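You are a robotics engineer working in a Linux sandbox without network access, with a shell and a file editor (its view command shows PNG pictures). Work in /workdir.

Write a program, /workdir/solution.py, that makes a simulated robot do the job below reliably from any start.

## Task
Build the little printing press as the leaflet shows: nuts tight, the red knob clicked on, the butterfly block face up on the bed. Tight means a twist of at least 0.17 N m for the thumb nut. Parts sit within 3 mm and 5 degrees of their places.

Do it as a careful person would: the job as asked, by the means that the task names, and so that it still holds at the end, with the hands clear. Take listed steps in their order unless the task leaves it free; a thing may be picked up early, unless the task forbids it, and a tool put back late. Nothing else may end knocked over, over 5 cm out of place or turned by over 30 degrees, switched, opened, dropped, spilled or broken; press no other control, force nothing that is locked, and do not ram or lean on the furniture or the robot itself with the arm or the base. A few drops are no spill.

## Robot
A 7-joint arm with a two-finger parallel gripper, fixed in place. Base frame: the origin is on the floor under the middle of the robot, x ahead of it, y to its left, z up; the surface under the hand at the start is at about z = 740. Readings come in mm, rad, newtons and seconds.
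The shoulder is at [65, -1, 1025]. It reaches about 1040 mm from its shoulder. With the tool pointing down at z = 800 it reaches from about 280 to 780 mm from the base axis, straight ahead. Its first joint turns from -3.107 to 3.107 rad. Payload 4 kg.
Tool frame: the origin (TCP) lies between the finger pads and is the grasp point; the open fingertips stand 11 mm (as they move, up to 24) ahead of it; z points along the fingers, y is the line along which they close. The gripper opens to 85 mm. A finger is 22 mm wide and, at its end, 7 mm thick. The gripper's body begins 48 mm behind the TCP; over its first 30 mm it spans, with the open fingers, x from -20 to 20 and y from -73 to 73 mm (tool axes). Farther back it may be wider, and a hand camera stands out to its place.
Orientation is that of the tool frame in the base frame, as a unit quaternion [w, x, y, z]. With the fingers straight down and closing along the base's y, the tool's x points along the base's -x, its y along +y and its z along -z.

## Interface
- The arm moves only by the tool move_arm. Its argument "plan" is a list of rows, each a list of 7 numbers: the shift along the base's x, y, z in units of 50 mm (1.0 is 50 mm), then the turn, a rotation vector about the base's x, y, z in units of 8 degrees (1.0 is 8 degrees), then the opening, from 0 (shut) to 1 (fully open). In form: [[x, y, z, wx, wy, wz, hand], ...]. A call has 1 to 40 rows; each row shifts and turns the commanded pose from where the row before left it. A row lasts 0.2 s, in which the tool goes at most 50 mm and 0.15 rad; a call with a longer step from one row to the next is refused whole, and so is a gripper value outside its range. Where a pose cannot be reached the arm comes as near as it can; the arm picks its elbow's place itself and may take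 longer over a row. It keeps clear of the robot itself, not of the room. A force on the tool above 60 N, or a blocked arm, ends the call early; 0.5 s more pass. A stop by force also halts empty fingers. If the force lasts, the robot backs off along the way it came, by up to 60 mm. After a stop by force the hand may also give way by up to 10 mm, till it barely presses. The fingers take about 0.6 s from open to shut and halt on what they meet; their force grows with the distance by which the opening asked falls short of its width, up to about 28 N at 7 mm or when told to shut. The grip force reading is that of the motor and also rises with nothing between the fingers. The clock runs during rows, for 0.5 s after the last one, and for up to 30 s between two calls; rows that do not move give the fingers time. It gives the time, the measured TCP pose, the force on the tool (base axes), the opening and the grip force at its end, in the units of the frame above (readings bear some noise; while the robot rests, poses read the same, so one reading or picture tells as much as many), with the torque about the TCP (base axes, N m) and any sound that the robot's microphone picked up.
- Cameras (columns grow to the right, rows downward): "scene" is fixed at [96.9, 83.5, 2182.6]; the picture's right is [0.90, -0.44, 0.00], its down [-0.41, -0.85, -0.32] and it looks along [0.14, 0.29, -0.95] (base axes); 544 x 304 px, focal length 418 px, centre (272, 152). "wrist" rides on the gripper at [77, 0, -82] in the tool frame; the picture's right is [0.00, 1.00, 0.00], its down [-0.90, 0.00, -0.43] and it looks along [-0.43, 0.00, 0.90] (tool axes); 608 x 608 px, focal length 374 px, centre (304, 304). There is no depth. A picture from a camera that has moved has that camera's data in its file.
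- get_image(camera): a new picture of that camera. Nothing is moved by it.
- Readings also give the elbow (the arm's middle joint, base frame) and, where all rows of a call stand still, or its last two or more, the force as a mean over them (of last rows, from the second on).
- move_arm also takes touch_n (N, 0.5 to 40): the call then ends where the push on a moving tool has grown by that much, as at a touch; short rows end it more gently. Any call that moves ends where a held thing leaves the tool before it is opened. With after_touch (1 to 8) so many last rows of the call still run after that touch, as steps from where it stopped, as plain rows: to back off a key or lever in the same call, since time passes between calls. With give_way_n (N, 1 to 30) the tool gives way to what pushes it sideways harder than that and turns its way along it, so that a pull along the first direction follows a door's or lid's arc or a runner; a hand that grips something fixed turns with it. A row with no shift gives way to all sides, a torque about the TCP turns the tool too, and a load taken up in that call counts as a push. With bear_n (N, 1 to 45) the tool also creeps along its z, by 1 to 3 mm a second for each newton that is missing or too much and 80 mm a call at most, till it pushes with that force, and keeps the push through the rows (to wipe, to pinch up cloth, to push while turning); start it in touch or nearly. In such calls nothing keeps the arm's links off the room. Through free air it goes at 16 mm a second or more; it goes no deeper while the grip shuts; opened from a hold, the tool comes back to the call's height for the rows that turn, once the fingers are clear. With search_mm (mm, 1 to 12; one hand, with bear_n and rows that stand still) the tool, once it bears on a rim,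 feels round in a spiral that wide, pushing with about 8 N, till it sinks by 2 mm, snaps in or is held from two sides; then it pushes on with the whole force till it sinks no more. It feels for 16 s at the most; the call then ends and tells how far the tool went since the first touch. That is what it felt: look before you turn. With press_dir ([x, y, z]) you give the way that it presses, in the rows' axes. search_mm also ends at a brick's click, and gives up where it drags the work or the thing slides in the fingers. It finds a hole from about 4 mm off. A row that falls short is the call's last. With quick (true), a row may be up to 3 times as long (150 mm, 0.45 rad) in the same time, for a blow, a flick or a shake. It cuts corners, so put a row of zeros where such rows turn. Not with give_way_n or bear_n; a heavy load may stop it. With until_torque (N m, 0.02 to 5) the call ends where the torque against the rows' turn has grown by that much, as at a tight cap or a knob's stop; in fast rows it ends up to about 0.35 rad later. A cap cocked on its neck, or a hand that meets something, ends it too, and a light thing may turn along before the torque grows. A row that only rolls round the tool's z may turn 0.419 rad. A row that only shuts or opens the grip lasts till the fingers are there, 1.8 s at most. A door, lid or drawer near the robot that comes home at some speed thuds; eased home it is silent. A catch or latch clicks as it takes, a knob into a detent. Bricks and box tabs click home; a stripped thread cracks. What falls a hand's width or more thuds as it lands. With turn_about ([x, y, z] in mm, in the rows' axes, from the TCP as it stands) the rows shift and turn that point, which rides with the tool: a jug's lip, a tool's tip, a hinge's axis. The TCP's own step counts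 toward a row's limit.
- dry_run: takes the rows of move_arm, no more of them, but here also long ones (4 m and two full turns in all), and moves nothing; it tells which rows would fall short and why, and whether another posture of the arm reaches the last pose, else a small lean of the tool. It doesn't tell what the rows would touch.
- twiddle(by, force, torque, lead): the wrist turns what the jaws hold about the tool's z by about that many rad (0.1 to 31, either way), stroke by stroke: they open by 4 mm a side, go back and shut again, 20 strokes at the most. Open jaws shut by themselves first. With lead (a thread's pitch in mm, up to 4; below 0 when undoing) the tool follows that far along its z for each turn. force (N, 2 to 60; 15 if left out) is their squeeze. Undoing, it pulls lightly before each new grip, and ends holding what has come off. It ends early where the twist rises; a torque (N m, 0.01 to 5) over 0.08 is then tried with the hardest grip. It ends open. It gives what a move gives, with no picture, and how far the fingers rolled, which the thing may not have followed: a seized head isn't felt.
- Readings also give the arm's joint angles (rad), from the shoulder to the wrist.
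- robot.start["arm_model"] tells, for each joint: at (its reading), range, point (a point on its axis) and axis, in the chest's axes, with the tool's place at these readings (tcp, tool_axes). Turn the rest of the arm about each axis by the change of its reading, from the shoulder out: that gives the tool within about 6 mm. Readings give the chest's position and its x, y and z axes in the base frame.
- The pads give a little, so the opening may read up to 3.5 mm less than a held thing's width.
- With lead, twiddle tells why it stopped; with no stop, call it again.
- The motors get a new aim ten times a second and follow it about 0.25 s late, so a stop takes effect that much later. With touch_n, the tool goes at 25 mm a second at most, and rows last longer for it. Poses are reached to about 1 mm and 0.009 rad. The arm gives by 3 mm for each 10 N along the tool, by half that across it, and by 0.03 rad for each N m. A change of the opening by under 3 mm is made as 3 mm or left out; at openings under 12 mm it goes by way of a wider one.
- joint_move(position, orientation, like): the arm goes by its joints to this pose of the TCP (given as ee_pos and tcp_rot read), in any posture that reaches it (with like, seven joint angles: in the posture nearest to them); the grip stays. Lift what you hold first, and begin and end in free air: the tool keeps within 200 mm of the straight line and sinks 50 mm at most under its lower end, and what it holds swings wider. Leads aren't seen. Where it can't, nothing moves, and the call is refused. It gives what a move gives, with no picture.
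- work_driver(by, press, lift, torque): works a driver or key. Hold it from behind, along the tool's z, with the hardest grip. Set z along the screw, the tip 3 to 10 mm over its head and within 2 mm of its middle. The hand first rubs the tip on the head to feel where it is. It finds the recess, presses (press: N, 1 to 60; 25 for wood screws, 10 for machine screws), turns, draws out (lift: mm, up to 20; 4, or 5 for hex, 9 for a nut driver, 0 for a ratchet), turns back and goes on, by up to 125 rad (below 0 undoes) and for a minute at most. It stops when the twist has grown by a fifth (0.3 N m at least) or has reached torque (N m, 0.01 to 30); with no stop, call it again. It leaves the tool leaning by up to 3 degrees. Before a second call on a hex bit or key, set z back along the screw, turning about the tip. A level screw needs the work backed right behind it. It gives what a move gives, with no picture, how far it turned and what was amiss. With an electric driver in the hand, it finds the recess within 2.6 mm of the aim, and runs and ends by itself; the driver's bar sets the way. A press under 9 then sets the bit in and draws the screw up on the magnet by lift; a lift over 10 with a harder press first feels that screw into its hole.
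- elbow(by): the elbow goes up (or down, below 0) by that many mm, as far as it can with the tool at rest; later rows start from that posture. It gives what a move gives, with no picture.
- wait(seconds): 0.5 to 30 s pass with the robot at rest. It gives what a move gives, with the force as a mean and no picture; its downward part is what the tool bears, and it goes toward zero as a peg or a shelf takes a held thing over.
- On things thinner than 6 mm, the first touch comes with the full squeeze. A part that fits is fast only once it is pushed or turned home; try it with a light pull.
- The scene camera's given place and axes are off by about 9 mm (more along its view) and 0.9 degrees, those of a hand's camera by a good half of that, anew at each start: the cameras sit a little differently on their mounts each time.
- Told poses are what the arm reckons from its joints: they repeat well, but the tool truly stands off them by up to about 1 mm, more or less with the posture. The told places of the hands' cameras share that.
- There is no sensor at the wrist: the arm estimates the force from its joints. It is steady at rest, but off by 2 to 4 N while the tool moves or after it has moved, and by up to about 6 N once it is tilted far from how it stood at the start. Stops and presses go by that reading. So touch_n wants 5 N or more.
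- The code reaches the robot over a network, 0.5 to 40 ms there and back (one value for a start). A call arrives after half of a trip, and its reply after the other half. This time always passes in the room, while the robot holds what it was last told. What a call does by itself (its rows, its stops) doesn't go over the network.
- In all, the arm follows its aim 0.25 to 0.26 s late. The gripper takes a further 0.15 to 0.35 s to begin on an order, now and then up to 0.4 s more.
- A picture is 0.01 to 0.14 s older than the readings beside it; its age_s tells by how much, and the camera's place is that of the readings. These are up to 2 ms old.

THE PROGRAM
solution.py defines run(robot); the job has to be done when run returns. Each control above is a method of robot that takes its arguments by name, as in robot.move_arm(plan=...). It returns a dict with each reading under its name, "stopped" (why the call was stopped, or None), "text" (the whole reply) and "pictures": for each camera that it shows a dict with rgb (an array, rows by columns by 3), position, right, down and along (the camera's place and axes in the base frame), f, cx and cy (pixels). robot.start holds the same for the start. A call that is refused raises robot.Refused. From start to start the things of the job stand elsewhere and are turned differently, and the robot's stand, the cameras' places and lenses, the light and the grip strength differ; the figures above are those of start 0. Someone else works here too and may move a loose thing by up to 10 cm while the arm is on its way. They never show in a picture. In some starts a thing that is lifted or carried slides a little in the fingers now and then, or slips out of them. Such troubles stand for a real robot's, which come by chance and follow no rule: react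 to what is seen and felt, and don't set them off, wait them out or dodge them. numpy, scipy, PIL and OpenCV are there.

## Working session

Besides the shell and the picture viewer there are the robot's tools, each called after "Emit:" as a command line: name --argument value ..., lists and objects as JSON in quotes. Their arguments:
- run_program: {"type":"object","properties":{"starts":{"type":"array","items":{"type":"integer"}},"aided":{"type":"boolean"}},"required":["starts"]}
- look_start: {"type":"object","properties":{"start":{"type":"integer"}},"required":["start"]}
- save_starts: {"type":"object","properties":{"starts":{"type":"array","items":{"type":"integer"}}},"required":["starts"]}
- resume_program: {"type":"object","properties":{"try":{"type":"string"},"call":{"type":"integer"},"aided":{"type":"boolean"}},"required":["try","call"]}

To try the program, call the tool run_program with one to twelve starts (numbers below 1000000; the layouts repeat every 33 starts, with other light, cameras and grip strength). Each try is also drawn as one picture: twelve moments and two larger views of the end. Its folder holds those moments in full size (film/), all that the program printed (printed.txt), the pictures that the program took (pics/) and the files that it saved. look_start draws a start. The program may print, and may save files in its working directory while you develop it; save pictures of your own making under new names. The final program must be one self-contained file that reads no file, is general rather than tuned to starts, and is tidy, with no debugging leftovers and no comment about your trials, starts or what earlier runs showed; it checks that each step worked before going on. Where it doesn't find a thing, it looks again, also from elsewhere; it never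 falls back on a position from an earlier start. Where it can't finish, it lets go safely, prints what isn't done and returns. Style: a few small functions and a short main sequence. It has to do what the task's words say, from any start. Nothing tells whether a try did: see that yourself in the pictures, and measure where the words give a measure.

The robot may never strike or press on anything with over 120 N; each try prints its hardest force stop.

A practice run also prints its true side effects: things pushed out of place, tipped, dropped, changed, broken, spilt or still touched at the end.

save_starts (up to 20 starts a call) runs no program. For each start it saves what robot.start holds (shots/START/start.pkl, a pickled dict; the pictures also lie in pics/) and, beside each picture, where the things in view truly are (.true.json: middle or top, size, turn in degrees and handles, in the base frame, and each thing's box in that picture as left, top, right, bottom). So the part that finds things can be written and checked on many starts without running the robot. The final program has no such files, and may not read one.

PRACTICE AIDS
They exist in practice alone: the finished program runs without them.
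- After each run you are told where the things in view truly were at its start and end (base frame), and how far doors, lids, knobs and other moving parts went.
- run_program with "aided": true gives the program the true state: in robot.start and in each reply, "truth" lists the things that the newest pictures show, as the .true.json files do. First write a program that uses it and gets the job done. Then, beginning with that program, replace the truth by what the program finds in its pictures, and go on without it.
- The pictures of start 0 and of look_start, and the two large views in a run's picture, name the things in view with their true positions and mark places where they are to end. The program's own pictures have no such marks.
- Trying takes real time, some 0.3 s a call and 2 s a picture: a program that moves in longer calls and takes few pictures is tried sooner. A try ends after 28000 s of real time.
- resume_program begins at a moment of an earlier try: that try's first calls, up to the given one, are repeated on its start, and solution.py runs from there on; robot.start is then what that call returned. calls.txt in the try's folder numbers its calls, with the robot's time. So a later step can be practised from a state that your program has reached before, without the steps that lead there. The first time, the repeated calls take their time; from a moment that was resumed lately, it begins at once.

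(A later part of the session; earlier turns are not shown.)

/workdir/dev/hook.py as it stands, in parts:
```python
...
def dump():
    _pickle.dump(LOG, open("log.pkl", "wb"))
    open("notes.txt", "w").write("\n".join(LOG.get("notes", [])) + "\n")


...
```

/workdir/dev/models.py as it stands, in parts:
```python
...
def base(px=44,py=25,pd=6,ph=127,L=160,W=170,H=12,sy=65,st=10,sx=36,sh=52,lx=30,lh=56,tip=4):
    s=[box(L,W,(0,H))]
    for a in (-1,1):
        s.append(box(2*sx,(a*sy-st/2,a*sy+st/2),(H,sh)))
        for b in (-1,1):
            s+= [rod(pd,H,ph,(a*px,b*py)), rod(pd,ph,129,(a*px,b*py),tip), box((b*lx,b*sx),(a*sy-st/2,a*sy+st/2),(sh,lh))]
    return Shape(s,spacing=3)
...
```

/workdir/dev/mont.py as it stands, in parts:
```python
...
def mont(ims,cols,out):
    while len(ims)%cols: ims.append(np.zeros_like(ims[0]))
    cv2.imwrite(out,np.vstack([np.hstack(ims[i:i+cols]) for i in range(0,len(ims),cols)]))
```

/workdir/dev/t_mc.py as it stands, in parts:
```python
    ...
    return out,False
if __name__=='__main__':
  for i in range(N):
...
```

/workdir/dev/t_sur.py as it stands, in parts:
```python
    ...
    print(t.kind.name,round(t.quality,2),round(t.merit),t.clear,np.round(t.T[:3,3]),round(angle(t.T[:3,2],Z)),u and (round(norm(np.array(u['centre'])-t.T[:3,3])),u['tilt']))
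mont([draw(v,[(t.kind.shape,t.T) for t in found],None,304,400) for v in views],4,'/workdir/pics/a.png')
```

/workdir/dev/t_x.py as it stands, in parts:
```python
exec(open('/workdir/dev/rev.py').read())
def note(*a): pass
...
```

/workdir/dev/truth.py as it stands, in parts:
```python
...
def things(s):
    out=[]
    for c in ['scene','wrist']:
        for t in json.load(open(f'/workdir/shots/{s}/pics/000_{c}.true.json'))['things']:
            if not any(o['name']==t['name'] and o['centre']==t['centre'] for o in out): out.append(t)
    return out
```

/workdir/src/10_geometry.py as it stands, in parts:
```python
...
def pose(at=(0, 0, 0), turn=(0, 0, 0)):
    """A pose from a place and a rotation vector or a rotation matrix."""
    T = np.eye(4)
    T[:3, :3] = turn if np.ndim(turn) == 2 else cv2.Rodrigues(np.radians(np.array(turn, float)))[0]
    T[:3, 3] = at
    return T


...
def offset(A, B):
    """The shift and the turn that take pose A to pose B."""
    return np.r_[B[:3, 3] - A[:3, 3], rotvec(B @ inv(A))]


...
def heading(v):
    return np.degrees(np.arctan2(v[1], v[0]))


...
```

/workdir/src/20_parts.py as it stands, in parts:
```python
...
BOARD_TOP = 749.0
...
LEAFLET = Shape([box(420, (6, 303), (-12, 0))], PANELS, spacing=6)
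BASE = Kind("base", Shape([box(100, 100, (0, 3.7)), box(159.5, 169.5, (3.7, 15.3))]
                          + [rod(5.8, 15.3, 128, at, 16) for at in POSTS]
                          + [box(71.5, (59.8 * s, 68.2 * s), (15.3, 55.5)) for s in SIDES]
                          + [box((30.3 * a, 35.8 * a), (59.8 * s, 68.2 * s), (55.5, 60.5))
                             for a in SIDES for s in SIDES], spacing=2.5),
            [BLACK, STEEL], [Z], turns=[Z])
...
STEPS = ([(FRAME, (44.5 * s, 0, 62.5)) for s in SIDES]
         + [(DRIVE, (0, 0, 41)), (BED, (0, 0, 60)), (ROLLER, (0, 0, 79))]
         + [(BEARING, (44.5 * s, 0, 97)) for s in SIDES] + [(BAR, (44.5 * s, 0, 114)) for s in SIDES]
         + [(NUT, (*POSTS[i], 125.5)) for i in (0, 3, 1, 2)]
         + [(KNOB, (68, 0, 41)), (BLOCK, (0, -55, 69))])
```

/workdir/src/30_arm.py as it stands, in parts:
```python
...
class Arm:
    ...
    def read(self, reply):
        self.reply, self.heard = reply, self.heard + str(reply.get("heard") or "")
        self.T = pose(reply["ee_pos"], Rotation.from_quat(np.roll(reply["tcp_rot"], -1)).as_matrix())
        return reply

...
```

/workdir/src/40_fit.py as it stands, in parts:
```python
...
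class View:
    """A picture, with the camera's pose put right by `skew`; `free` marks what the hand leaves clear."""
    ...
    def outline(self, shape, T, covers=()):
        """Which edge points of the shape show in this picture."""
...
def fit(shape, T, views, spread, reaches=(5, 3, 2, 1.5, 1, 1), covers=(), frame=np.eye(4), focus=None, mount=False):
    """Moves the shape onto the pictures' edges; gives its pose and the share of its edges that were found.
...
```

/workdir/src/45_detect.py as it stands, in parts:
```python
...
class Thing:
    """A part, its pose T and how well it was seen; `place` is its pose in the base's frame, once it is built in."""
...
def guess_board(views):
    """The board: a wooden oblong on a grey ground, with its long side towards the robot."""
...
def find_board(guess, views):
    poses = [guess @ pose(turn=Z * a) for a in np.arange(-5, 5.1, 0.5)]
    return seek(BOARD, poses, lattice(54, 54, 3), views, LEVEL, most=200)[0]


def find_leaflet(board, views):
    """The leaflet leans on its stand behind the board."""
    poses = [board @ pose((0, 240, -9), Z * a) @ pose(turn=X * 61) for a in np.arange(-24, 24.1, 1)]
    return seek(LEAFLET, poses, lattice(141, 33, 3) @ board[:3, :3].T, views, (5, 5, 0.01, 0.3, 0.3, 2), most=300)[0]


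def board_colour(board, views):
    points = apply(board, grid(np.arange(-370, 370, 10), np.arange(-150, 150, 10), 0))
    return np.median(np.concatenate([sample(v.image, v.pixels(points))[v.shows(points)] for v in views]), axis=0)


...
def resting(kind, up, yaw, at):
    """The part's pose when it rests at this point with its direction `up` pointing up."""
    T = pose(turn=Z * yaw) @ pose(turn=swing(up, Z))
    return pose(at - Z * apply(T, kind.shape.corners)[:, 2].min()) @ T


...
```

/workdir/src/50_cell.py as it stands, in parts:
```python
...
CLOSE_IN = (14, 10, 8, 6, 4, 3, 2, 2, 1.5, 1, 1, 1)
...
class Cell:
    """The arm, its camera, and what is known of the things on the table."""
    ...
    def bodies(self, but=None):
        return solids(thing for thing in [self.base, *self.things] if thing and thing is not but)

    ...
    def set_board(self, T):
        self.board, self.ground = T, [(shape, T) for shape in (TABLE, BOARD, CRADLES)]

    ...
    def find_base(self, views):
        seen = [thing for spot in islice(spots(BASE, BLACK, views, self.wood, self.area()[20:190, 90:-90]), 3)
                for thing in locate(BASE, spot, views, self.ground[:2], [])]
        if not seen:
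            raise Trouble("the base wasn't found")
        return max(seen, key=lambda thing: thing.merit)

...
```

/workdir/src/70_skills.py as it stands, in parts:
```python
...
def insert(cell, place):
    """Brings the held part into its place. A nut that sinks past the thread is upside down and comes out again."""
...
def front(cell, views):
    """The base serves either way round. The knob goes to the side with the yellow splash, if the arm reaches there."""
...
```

```bash
cd /workdir; cp solution.py solution_038.py; ls runs/038_start328 | head; head -5 runs/038_start328/calls.txt; grep -n "stopped\|left the tool\|thud" runs/038_start328/calls.txt | grep -v twiddle | cut -c1-220 | head -40; ls runs/038_start328/pics | wc -l
```

```text
calls.txt
film
film.png
pics
printed.txt
solution.py
1 0.0 s get_image
2 0.1 s get_image
3 10.1 s joint_move
4 15.3 s move_arm
5 15.4 s get_image
542
```

View /workdir/runs/038_start328/film.png

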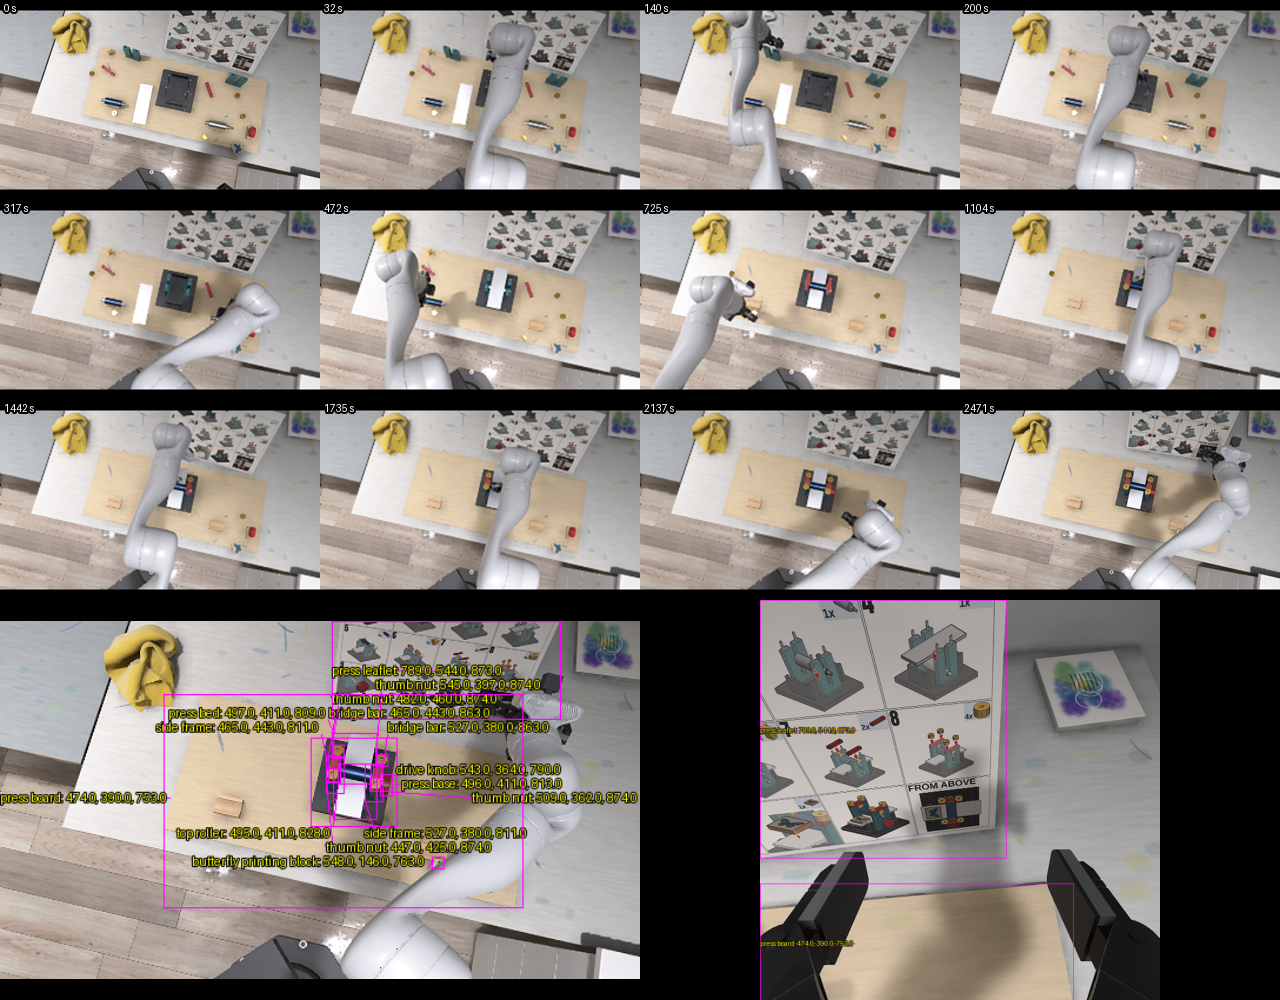

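```bash
cd /workdir && ls runs/038_start328/pics | tail -4; cat runs/038_start328/pics/$(ls runs/038_start328/pics | tail -2 | head -1) | head -c 600; echo; awk '$2>1950' runs/038_start328/calls.txt | awk '{printf "%s:%s:%s ", $1,$2,substr($4,1,1)}' | fold -w 200 | head -30; cat dev/mont.py
```

```text
997_wrist.json
997_wrist.png
999_wrist.json
999_wrist.png
{"position": [697.1, 58.9, 1076.1], "right": [-0.1493, -0.9888, -0.0013], "down": [-0.9526, 0.1434, 0.2682], "along": [-0.265, 0.0413, -0.9634], "f": 373.7, "cx": 304.0, "cy": 304.0, "age_s": 0.041}
690:1952.7:m 691:1955.2:m 692:1955.2:g 693:1957.4:m 694:1963.9:m 695:1964.0:g 696:1965.9:m 697:1965.9:g 698:1968.1:m 699:1968.1:g 700:1970.2:m 701:1970.3:g 702:1972.2:m 703:1972.2:g 704:1974.8:m 705:1
974.8:g 706:1977.0:m 707:1977.0:g 708:1979.5:m 709:1979.5:g 710:1982.1:m 711:1982.1:g 712:1984.7:m 713:1984.7:g 714:2007.4:m 715:2008.9:m 716:2008.9:g 717:2009.8:m 718:2013.3:m 719:2014.9:m 720:2014.9
:g 721:2016.3:m 722:2018.5:m 723:2018.5:g 724:2020.4:m 725:2020.4:g 726:2022.6:m 727:2022.6:g 728:2024.7:m 729:2024.8:g 730:2027.3:m 731:2027.3:g 732:2029.9:m 733:2029.9:g 734:2032.4:m 735:2032.5:g 73
6:2035.0:m 737:2035.0:g 738:2037.5:m 739:2037.6:g 740:2039.9:m 741:2039.9:g 742:2061.1:m 743:2061.1:g 744:2065.0:m 745:2065.0:g 746:2069.8:m 747:2069.8:g 748:2071.7:m 749:2071.7:g 750:2073.9:m 751:207
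3.9:g 752:2076.1:m 753:2076.1:g 754:2078.0:m 755:2078.0:g 756:2080.6:m 757:2080.6:g 758:2082.9:m 759:2083.0:g 760:2085.5:m 761:2085.5:g 762:2088.1:m 763:2088.1:g 764:2090.6:m 765:2090.7:g 766:2117.8:m
 767:2119.4:m 768:2119.4:g 769:2120.1:m 770:2123.7:m 771:2125.2:m 772:2125.2:g 773:2126.7:m 774:2131.0:m 775:2131.0:g 776:2132.9:m 777:2133.0:g 778:2135.1:m 779:2135.1:g 780:2137.3:m 781:2137.3:g 782:
2139.3:m 783:2139.3:g 784:2141.8:m 785:2141.8:g 786:2144.4:m 787:2144.4:g 788:2147.0:m 789:2147.0:g 790:2149.6:m 791:2149.6:g 792:2152.1:m 793:2152.1:g 794:2170.8:m 795:2170.8:g 796:2174.7:m 797:2174.
7:g 798:2178.6:m 799:2178.6:g 800:2180.5:m 801:2180.5:g 802:2182.7:m 803:2182.7:g 804:2184.8:m 805:2184.8:g 806:2187.4:m 807:2187.4:g 808:2190.0:m 809:2190.0:g 810:2192.5:m 811:2192.5:g 812:2195.1:m 8
13:2195.1:g 814:2197.6:m 815:2197.7:g 816:2199.8:m 817:2199.8:g 818:2220.9:m 819:2222.8:m 820:2222.9:g 821:2224.0:m 822:2226.4:m 823:2228.3:m 824:2228.3:g 825:2229.4:m 826:2231.8:m 827:2234.1:m 828:22
34.1:g 829:2238.4:m 830:2240.7:m 831:2243.6:m 832:2244.8:m 833:2247.7:m 834:2249.0:m 835:2250.3:m 836:2253.8:m 837:2255.7:m 838:2255.7:g 839:2256.7:m 840:2260.4:m 841:2262.3:m 842:2262.4:g 843:2263.3:
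m 844:2265.6:m 845:2267.7:m 846:2267.7:g 847:2269.2:m 848:2276.8:m 849:2276.8:g 850:2278.8:m 851:2278.8:g 852:2280.9:m 853:2280.9:g 854:2283.1:m 855:2283.1:g 856:2285.0:m 857:2285.1:g 858:2287.6:m 859
:2287.6:g 860:2289.8:m 861:2289.8:g 862:2292.3:m 863:2292.3:g 864:2294.9:m 865:2294.9:g 866:2297.4:m 867:2297.5:g 868:2307.4:m 869:2309.5:m 870:2309.6:g 871:2310.7:m 872:2312.8:m 873:2314.9:m 874:2314
.9:g 875:2315.8:m 876:2317.4:m 877:2319.7:m 878:2319.7:g 879:2322.8:m 880:2324.6:m 881:2327.5:m 882:2328.7:m 883:2331.7:m 884:2333.0:m 885:2335.1:m 886:2338.2:m 887:2340.9:m 888:2340.9:g 889:2342.0:m 
890:2344.7:m 891:2346.4:m 892:2346.4:g 893:2347.4:m 894:2349.7:m 895:2352.1:m 896:2352.1:g 897:2354.0:m 898:2360.5:m 899:2360.5:g 900:2362.5:m 901:2362.5:g 902:2364.6:m 903:2364.6:g 904:2366.8:m 905:2
366.8:g 906:2369.3:m 907:2369.4:g 908:2371.9:m 909:2371.9:g 910:2374.5:m 911:2374.5:g 912:2377.0:m 913:2377.1:g 914:2379.6:m 915:2379.6:g 916:2382.0:m 917:2382.0:g 918:2403.0:m 919:2404.9:m 920:2405.0
:g 921:2406.1:m 922:2407.4:m 923:2409.5:m 924:2409.5:g 925:2410.5:m 926:2411.9:m 927:2414.3:m 928:2414.3:g 929:2417.4:m 930:2425.1:m 931:2425.1:g 932:2427.0:m 933:2427.0:g 934:2429.2:m 935:2429.2:g 93
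6:2431.3:m 937:2431.3:g 938:2433.3:m 939:2433.3:g 940:2435.8:m 941:2435.8:g 942:2438.2:m 943:2438.2:g 944:2440.8:m 945:2440.8:g 946:2443.3:m 947:2443.3:g 948:2445.9:m 949:2445.9:g 950:2455.4:m 951:245
7.5:m 952:2457.5:g 953:2458.5:m 954:2459.8:m 955:2461.9:m 956:2461.9:g 957:2462.9:m 958:2464.5:m 959:2466.8:m 960:2466.8:g 961:2471.0:m import cv2,numpy as np,glob,sys
def mont(ims,cols,out):
    while len(ims)%cols: ims.append(np.zeros_like(ims[0]))
    cv2.imwrite(out,np.vstack([np.hstack(ims[i:i+cols]) for i in range(0,len(ims),cols)]))
```

```bash
cd /workdir && cat > dev/raw.py <<'E'
"""raw.py RUN size cols n n n ... : pictures of a clean run by call number (a-b gives a range)"""
import sys,glob,json;sys.path.insert(0,'/workdir/dev')
from mont import *
def table(run):
    d=glob.glob(f'/workdir/runs/{run}*')[0]
    calls=[l.split() for l in open(d+'/calls.txt')]
    ns=[(int(c[0]),float(c[1])) for c in calls if c[3]=='get_image']
    pics=sorted(glob.glob(d+'/pics/*.png'),key=lambda f:int(f.split('/')[-1].split('_')[0]))
    return dict(zip([n for n,t in ns[::-1]],zip(pics[::-1],[t for n,t in ns[::-1]])))
if __name__=='__main__':
    tb=table(sys.argv[1]); size=int(sys.argv[2]); ims=[]
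    for a in sys.argv[4:]:
        lo,hi=(map(int,a.split('-')) if '-' in a else (int(a),int(a)))
        for n in sorted(tb):
            if lo<=n<=hi:
                im=cv2.resize(cv2.imread(tb[n][0]),(size,size),interpolation=cv2.INTER_AREA)
                for c,w in (((255,255,255),3),((0,0,0),1)): cv2.putText(im,f'{n} {tb[n][1]:.0f}s',(4,14),0,.45,c,w)
                ims.append(im)
    mont(ims,int(sys.argv[3]),'/workdir/pics/a.png')
E
python dev/raw.py 038_start328 250 6 655-697 714-722 742-747 766-773 794-799
```

```text
(no output)
```

View /workdir/pics/a.png

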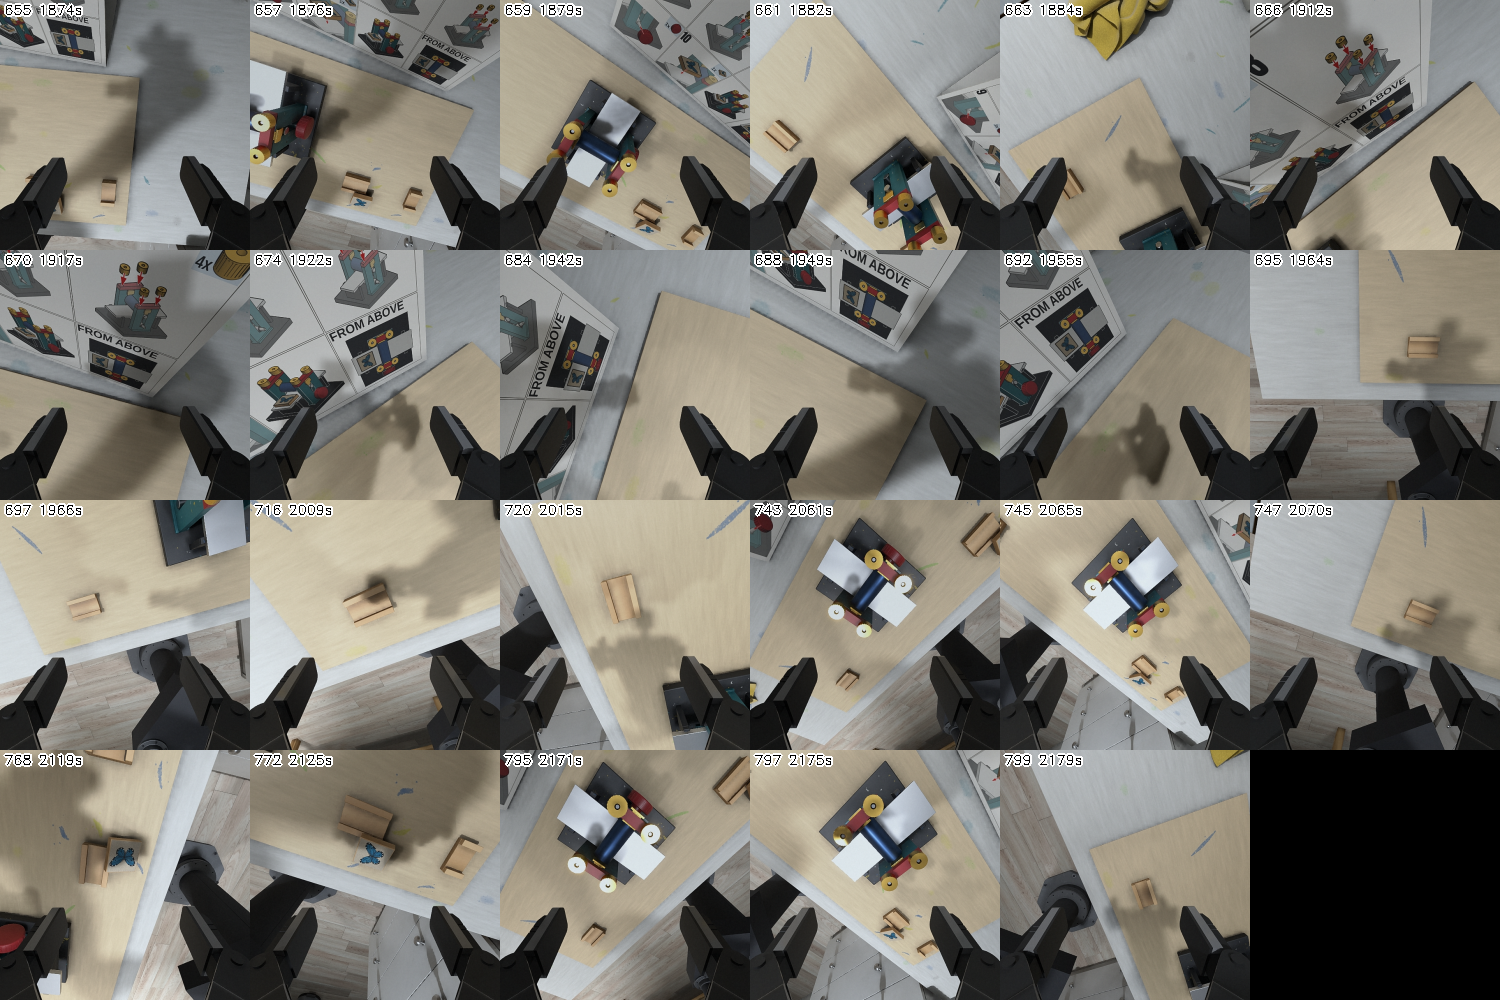

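```bash
cd /workdir && python dev/raw.py 038_start328 250 6 590-654 818-848 && cp pics/a.png pics/b.png; python dev/raw.py 038_start330 190 8 34-190
```

```text
(no output)
```

View /workdir/pics/b.png

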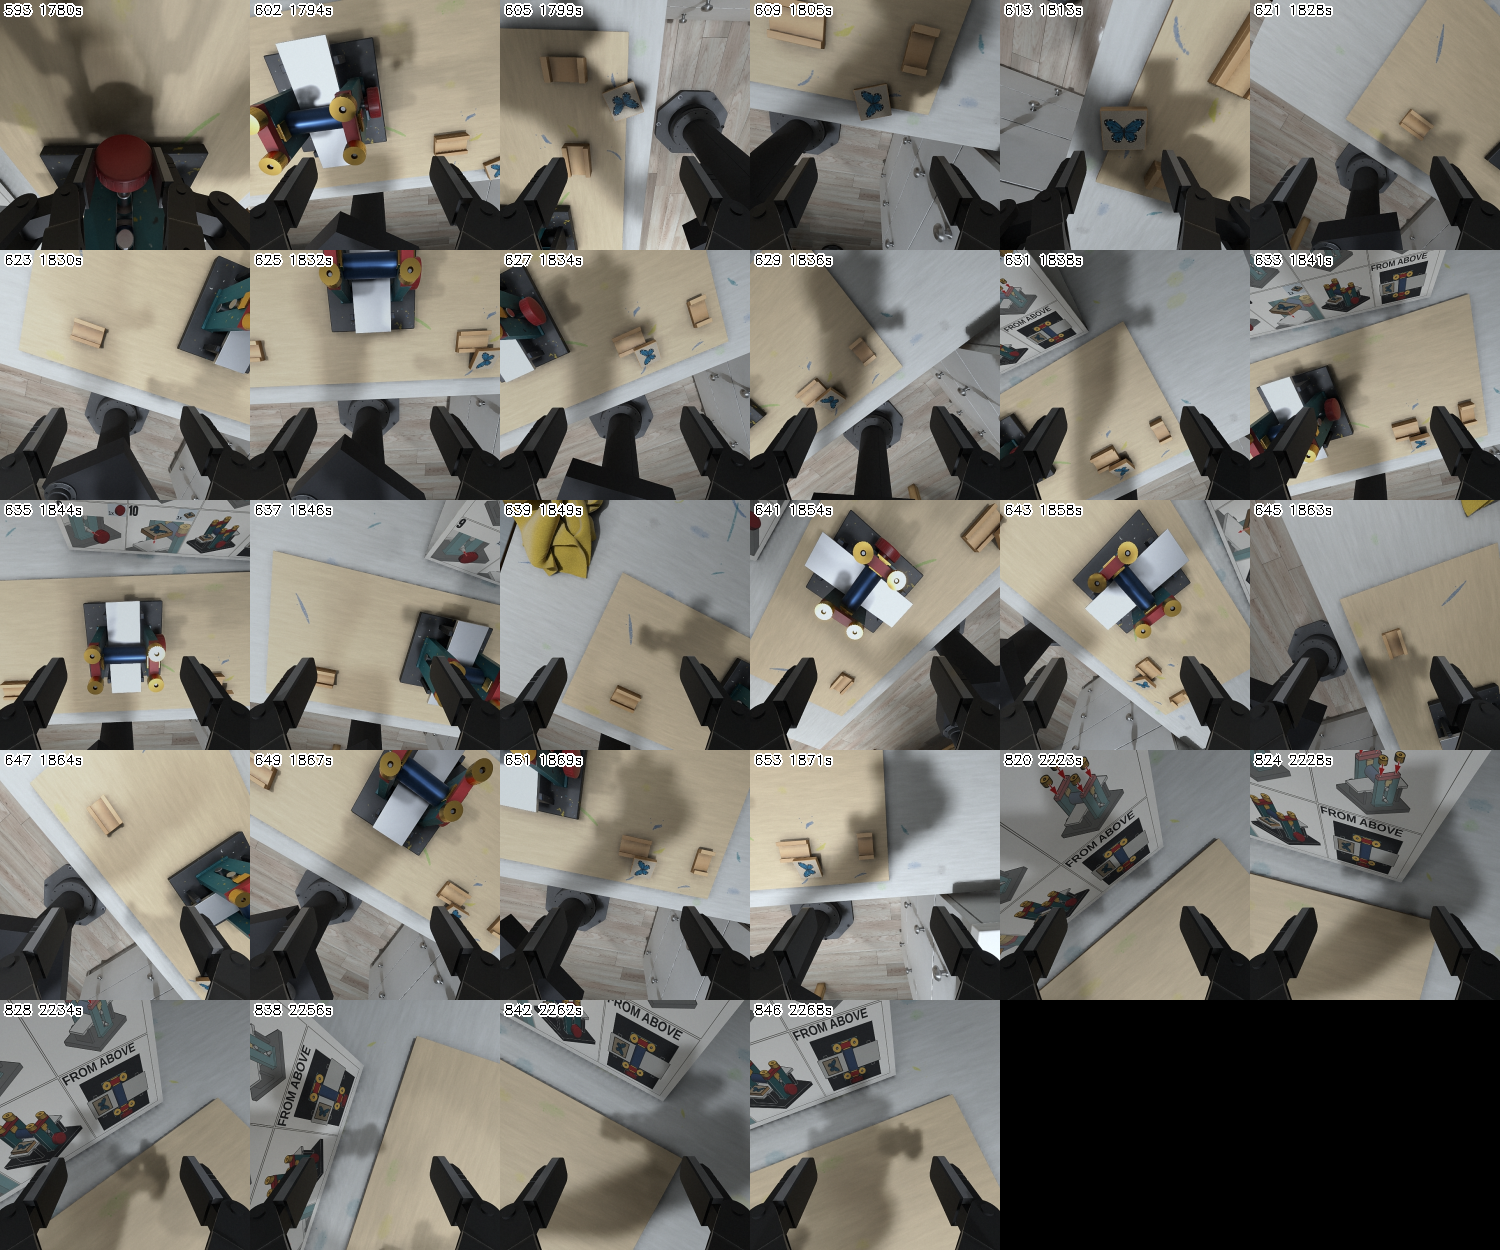

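View /workdir/pics/a.png

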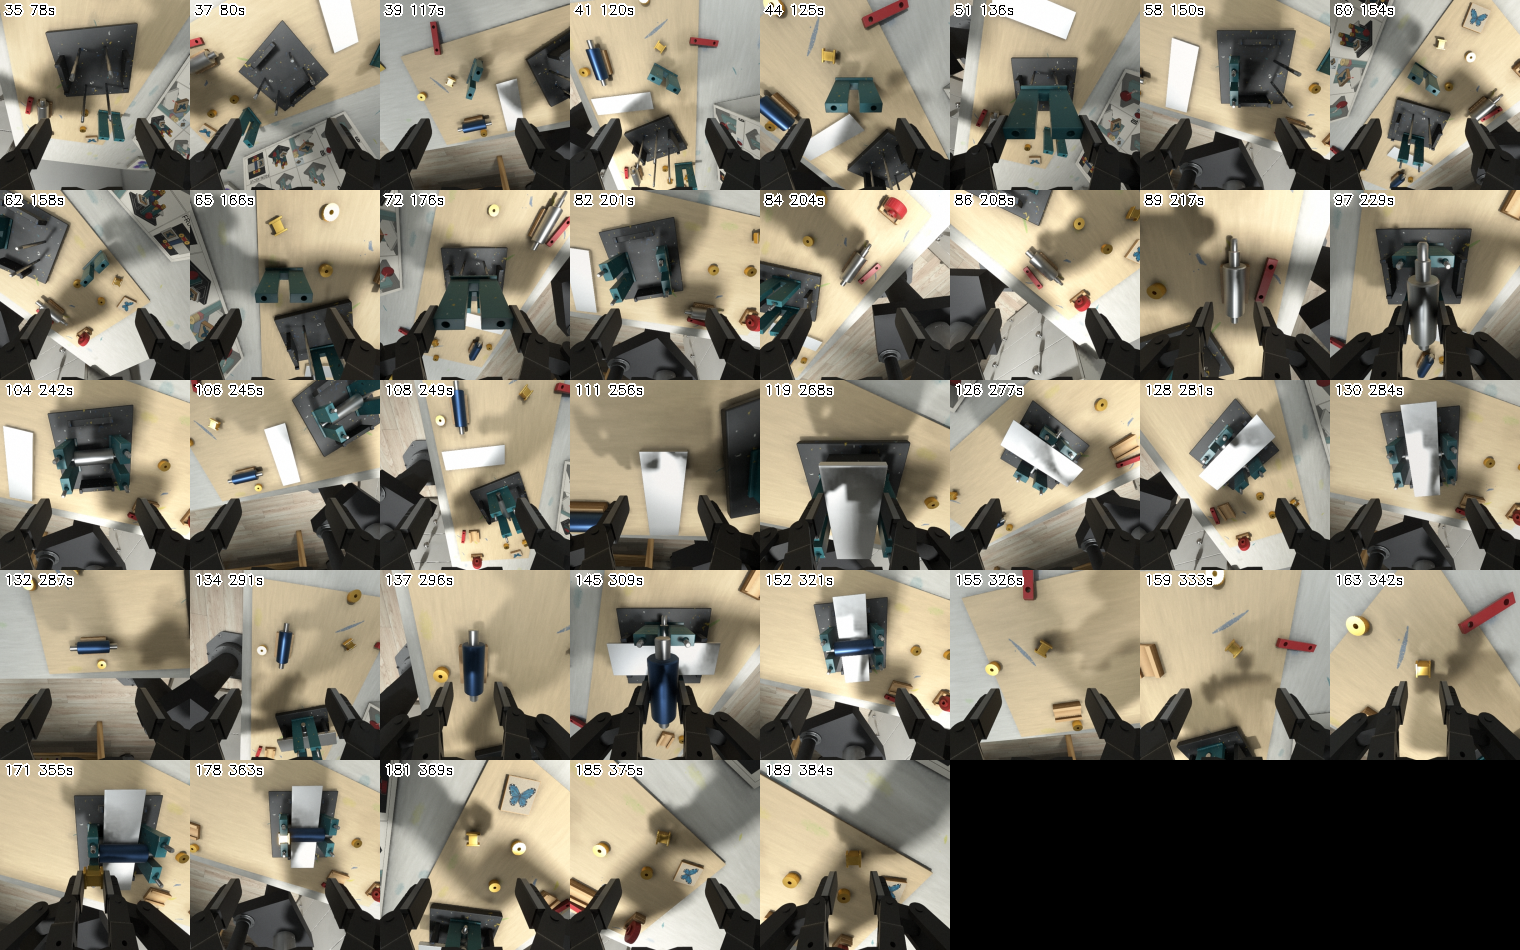

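```bash
cd /workdir && cat > dev/rawcell.py <<'E'
"""the cell of a clean run, rebuilt from its pictures"""
exec(open('/workdir/dev/rev.py').read())
import raw
class Raw:
    def __init__(s,name):
        s.name=name; s.tb=raw.table(name); s.ns=sorted(s.tb)
    def picture(s,n):
        f=s.tb[n][0][:-4]; p=dict(rgb=cv2.imread(f+'.png')[:,:,::-1].copy()); p.update(json.load(open(f+'.json'))); return p
    def view(s,n,skew=np.eye(4),opening=85):
        v=View(s.picture(n),skew,opening); v.n=n; return v
    def cell(s):
        import os
        cell=Cell.__new__(Cell); cell.hold=None; cell.things=[]; cell.base=None; f=f'/tmp/cell_{s.name}.pkl'
        if not os.path.exists(f):
            cell.set_board(guess_board([View(s.picture(1)),s.view(2)]))
            views=[s.view(n) for n in s.ns[2:19]]
            cell.set_board(find_board(cell.board,views[:10])); cell.wood=board_colour(cell.board,views[:10]); cell.leaflet=[(LEAFLET,find_leaflet(cell.board,views[:10]))]
            cell.base=cell.find_base(views[:10])
            level = resting(BASE, Z, heading(cell.base.T[:3, 0]), cell.base.T[:3, 3] * (1, 1, 0) + Z * BOARD_TOP)
            cell.base.T, quality = fit(BASE.shape, level, views, (20, 20, 0.01, 0.01, 0.01, 10), CLOSE_IN, mount=True)
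            skew = inv(views[0].told) @ views[0].T
            cell.set_board(find_board(cell.board, views[:10])); leaf=find_leaflet(cell.board, views[:10])
            pickle.dump((skew,cell.board,front(cell,views),cell.wood,leaf),open(f,'wb'))
        cell.skew,board,T,cell.wood,leaf=pickle.load(open(f,'rb')); cell.set_board(board); cell.base=Thing(BASE,T); cell.leaflet=[(LEAFLET,leaf)]
        return cell
def build_in(cell,count):
    cell.things=[]
    for k,at in STEPS[:count]:
        cell.things.append(Thing(k,cell.base.T@pose(at))); cell.things[-1].place=pose(at)
E
cat > dev/t_x.py <<'E'
exec(open('/workdir/dev/rawcell.py').read())
r=Raw('038_start330'); cell=r.cell(); T0=cell.base.T; print(T0[:3,3],heading(T0[:3,0]))
build_in(cell,5); last=None
for n in r.ns[19:]:
    v=r.view(n,cell.skew)
    if len(v.outline(BASE.shape,T0))<150: continue
    T,q=fit(BASE.shape,T0,[v],(4,4,.02,.01,.01,.5),covers=cell.bodies(cell.base))
    print(n,round(r.tb[n][1]),round(q,2),np.round(offset(T0,T)[[0,1,5]],1),end=' | ')
E
OMP_NUM_THREADS=1 python dev/t_x.py | fold -w 200
```

```text
[291.81 455.36 749.  ] -22.012553195493922
39 117 0.69 [ 0.  -0.1  0.1] | 41 120 0.75 [-0.1  0.3 -0.1] | 44 125 0.75 [ 0.2 -0.6 -0. ] | 51 136 0.52 [-0.  -0.2 -0.1] | 58 150 0.82 [-0.   0.2  0. ] | 60 154 0.78 [-0.4  0.1  0.2] | 62 158 0.64 [-
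0.7  0.3  0.2] | 65 166 0.75 [-0.1  0.4  0.2] | 72 176 0.52 [-1.3  0.   0.4] | 82 201 0.8 [-0.1 -0.1  0. ] | 84 204 0.65 [-0.8  0.8  0.1] | 86 208 0.8 [ 0.3 -0.3  0. ] | 89 217 0.42 [-1.1  1.  -0. ] |
 97 229 0.64 [-0.2  0.2  0.1] | 104 242 0.8 [-0.   0.1 -0. ] | 106 245 0.69 [-0.2  0.1 -0. ] | 108 249 0.82 [ 0.1  0.1 -0. ] | 111 256 0.59 [-0.4  0.  -0.1] | 119 268 0.52 [-0.1 -0.2 -0.1] | 126 277 0
.78 [ 0.   0.1 -0. ] | 128 281 0.8 [ 0.2  0.1 -0. ] | 130 284 0.77 [-0.1  0.1 -0. ] | 134 291 0.78 [-0.2 -0.1 -0. ] | 145 309 0.71 [-0.1  0.3  0. ] | 152 321 0.77 [ 0.1 -0.1 -0. ] | 159 333 0.79 [-0.4
  0.4 -0.2] | 171 355 0.72 [-0.  -0.1 -0. ] | 178 363 0.79 [0.  0.1 0. ] | 181 369 0.72 [-0.7 -0.   0.2] | 197 395 0.72 [ 0.  -0.1 -0. ] | 204 404 0.77 [ 0.1 -0.  -0. ] | 207 409 0.67 [-0.6  0.6 -0. ]
 | 231 452 0.72 [-0.2  0.1 -0.3] | 235 457 0.81 [ 0.1 -0.3  0. ] | 239 465 0.36 [-0.1 -0.6 -0.1] | 246 476 0.69 [-0.2 -0.1 -0.1] | 255 490 0.77 [0.1 0.  0. ] | 278 538 0.58 [-0.1  0.2  0.3] | 286 549 
0.72 [-0.1  0.3 -0.3] | 290 555 0.76 [ 0.3 -0.3  0. ] | 294 562 0.51 [-0.4 -0.4 -0.1] | 301 572 0.67 [ 0.  0. -0.] | 310 585 0.73 [ 0.3  0.  -0. ] | 313 589 0.59 [-0.7  0.6 -0.1] | 317 596 0.57 [-1.2 
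 0.4  0.1] | 328 613 0.78 [-0.4  0.4  0.2] | 334 621 0.73 [-0.   0.2 -0. ] | 336 622 0.72 [-0.1  0.1 -0. ] | 355 839 0.78 [-0.3  0.2  0. ] | 370 862 0.64 [ 0.2  0.  -0.1] | 376 870 0.72 [ 0.3 -0.  -0.
 ] | 378 871 0.64 [ 0.2 -0.1 -0. ] | 412 1105 0.58 [ 0.1 -0.3 -0. ] | 421 1123 0.67 [ 0.  -0.1 -0.1] | 423 1124 0.67 [ 0.1  0.  -0. ] | 470 1392 0.56 [ 0.6 -0.3  0.1] | 474 1399 0.73 [ 0.7 -0.4 -0. ] 
| 485 1415 0.67 [ 0.  -0.1  0. ] | 493 1424 0.68 [ 0.3 -0.2  0. ] | 495 1426 0.65 [ 0.3 -0.   0. ] | 513 1635 0.57 [-0.9  0.6 -0.1] | 515 1639 0.56 [-1.2  0.2  0.1] | 518 1642 0.65 [-0.2 -0.1 -0. ] | 
526 1660 0.45 [ 0.6 -1.  -0.1] | 534 1674 0.32 [-0.   1.1 -0.7] | 561 1753 0.23 [1.5 2.5 0.1] | 570 1769 0.25 [-0.7 -3.6 -1. ] | 572 1771 0.2 [-2.7 -1.6 -2.2] | 574 1774 0.19 [-0.5  0.5 -0.6] | 580 17
81 0.21 [ 1.5 -1.1 -1.8] | 582 1783 0.21 [ 1.3 -2.  -0.9] | 584 1786 0.23 [-2.7 -5.  -3.1] | 588 1811 0.19 [-0.2 -0.9 -2.9] | 590 1814 0.21 [ 1.9 -1.3 -2.3] | 597 1828 0.38 [1.3 1.7 0.2] | 601 1834 0.
32 [2.3 1.6 0.1] | 609 1846 0.2 [ 2.9 -0.9 -1.4] | 617 1858 0.17 [-0.1 -1.6 -1.2] | 620 1863 0.23 [ 0.8  3.9 -0.1] | 636 1891 0.19 [-0.1  0.3 -0.1] | 643 1898 0.14 [-0.4  0.4  0.4] | 645 1901 0.16 [ 0
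.1  0.1 -0.7] | 647 1904 0.16 [ 1.4 -2.  -1.6] | 649 1907 0.16 [-1.4 -4.3 -1.1] | 651 1910 0.18 [ 2.5  0.6 -1. ] | 
```

```bash
cd /workdir && awk '$1>=512 && $1<=625' runs/038_start330/calls.txt | awk '{printf "%s:%s:%s ", $1,$2,substr($4,1,1)}' | fold -w 200; python dev/raw.py 038_start330 300 5 513-561 588-620
```

```text
512:1635.4:m 513:1635.4:g 514:1638.7:m 515:1638.7:g 516:1641.4:m 517:1642.5:m 518:1642.5:g 519:1643.3:m 520:1649.1:m 521:1650.2:m 522:1650.2:g 523:1652.0:m 524:1657.7:m 525:1660.1:m 526:1660.1:g 527:1
660.9:m 528:1663.1:m 529:1665.3:m 530:1666.8:m 531:1668.0:m 532:1670.8:m 533:1674.5:m 534:1674.5:g 535:1676.0:m 536:1677.2:m 537:1678.0:m 538:1685.5:m 539:1686.6:m 540:1687.3:m 541:1704.0:m 542:1705.1
:m 543:1705.8:m 544:1722.5:m 545:1723.7:m 546:1724.4:m 547:1734.3:m 548:1735.4:m 549:1736.2:m 550:1737.0:m 551:1737.9:m 552:1740.8:m 553:1741.9:m 554:1743.2:m 555:1744.4:m 556:1745.5:m 557:1747.0:m 55
8:1748.3:m 559:1750.4:m 560:1753.0:m 561:1753.0:g 562:1754.2:m 563:1756.3:m 564:1757.6:m 565:1759.1:m 566:1760.2:m 567:1766.8:m 568:1766.8:g 569:1769.3:m 570:1769.3:g 571:1771.3:m 572:1771.3:g 573:177
3.7:m 574:1773.7:g 575:1776.0:m 576:1776.0:g 577:1779.0:m 578:1779.0:g 579:1780.9:m 580:1780.9:g 581:1782.9:m 582:1782.9:g 583:1785.5:m 584:1785.5:g 585:1787.6:m 586:1787.6:g 587:1810.6:m 588:1810.7:g
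 589:1814.0:m 590:1814.0:g 591:1819.5:m 592:1820.6:m 593:1820.6:g 594:1821.3:m 595:1827.2:m 596:1828.3:m 597:1828.3:g 598:1830.4:m 599:1831.8:m 600:1834.1:m 601:1834.1:g 602:1835.0:m 603:1837.2:m 604:
1838.7:m 605:1840.2:m 606:1841.5:m 607:1843.6:m 608:1846.5:m 609:1846.5:g 610:1848.3:m 611:1849.7:m 612:1850.4:m 613:1851.9:m 614:1853.4:m 615:1854.3:m 616:1857.7:m 617:1857.7:g 618:1861.5:m 619:1863.
0:m 620:1863.0:g 621:1863.8:m 622:1867.3:m 623:1868.8:m 624:1868.8:g 625:1870.9:m 
```

View /workdir/pics/a.png

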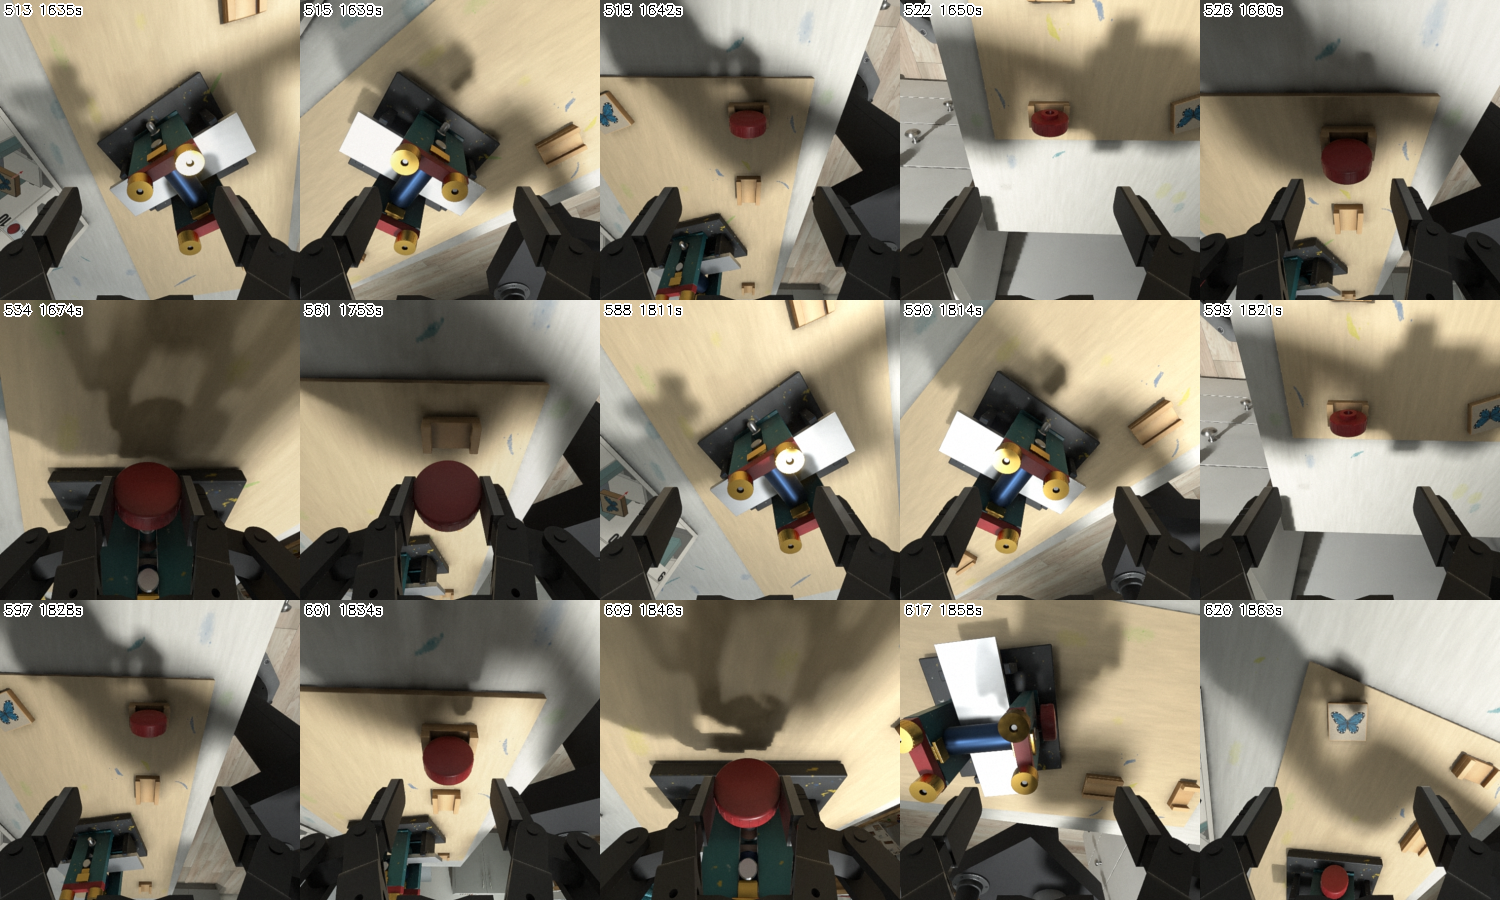

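```bash
cd /workdir && python - <<'E'
import sys; sys.path.insert(0,'dev')
calls=[l.split() for l in open('runs/038_start331/calls.txt')]
s=''.join(c[3][0] for c in calls)
import re
print([(m.start()+1,m.end(),calls[m.start()][1]) for m in re.finditer('(mg){9,}',s)])
print([(c[0],c[1]) for c in calls if c[3]=='twiddle'][::5],len(calls))
E
```

```text
[(4, 43, '10.6'), (179, 202, '392.1'), (223, 246, '484.6'), (267, 290, '576.1'), (311, 334, '665.4'), (355, 378, '744.4'), (399, 422, '835.5'), (443, 466, '928.1'), (495, 512, '1028.2'), (533, 556, '1111.1'), (619, 642, '1291.5')]
[('845', '1714.4'), ('899', '1989.5'), ('944', '2245.7'), ('986', '2488.6')] 1090
```

```bash
cd /workdir && python dev/raw.py 038_start331 250 6 150-183 203-227 247-271 467-497 513-535 557-620
```

```text
(no output)
```

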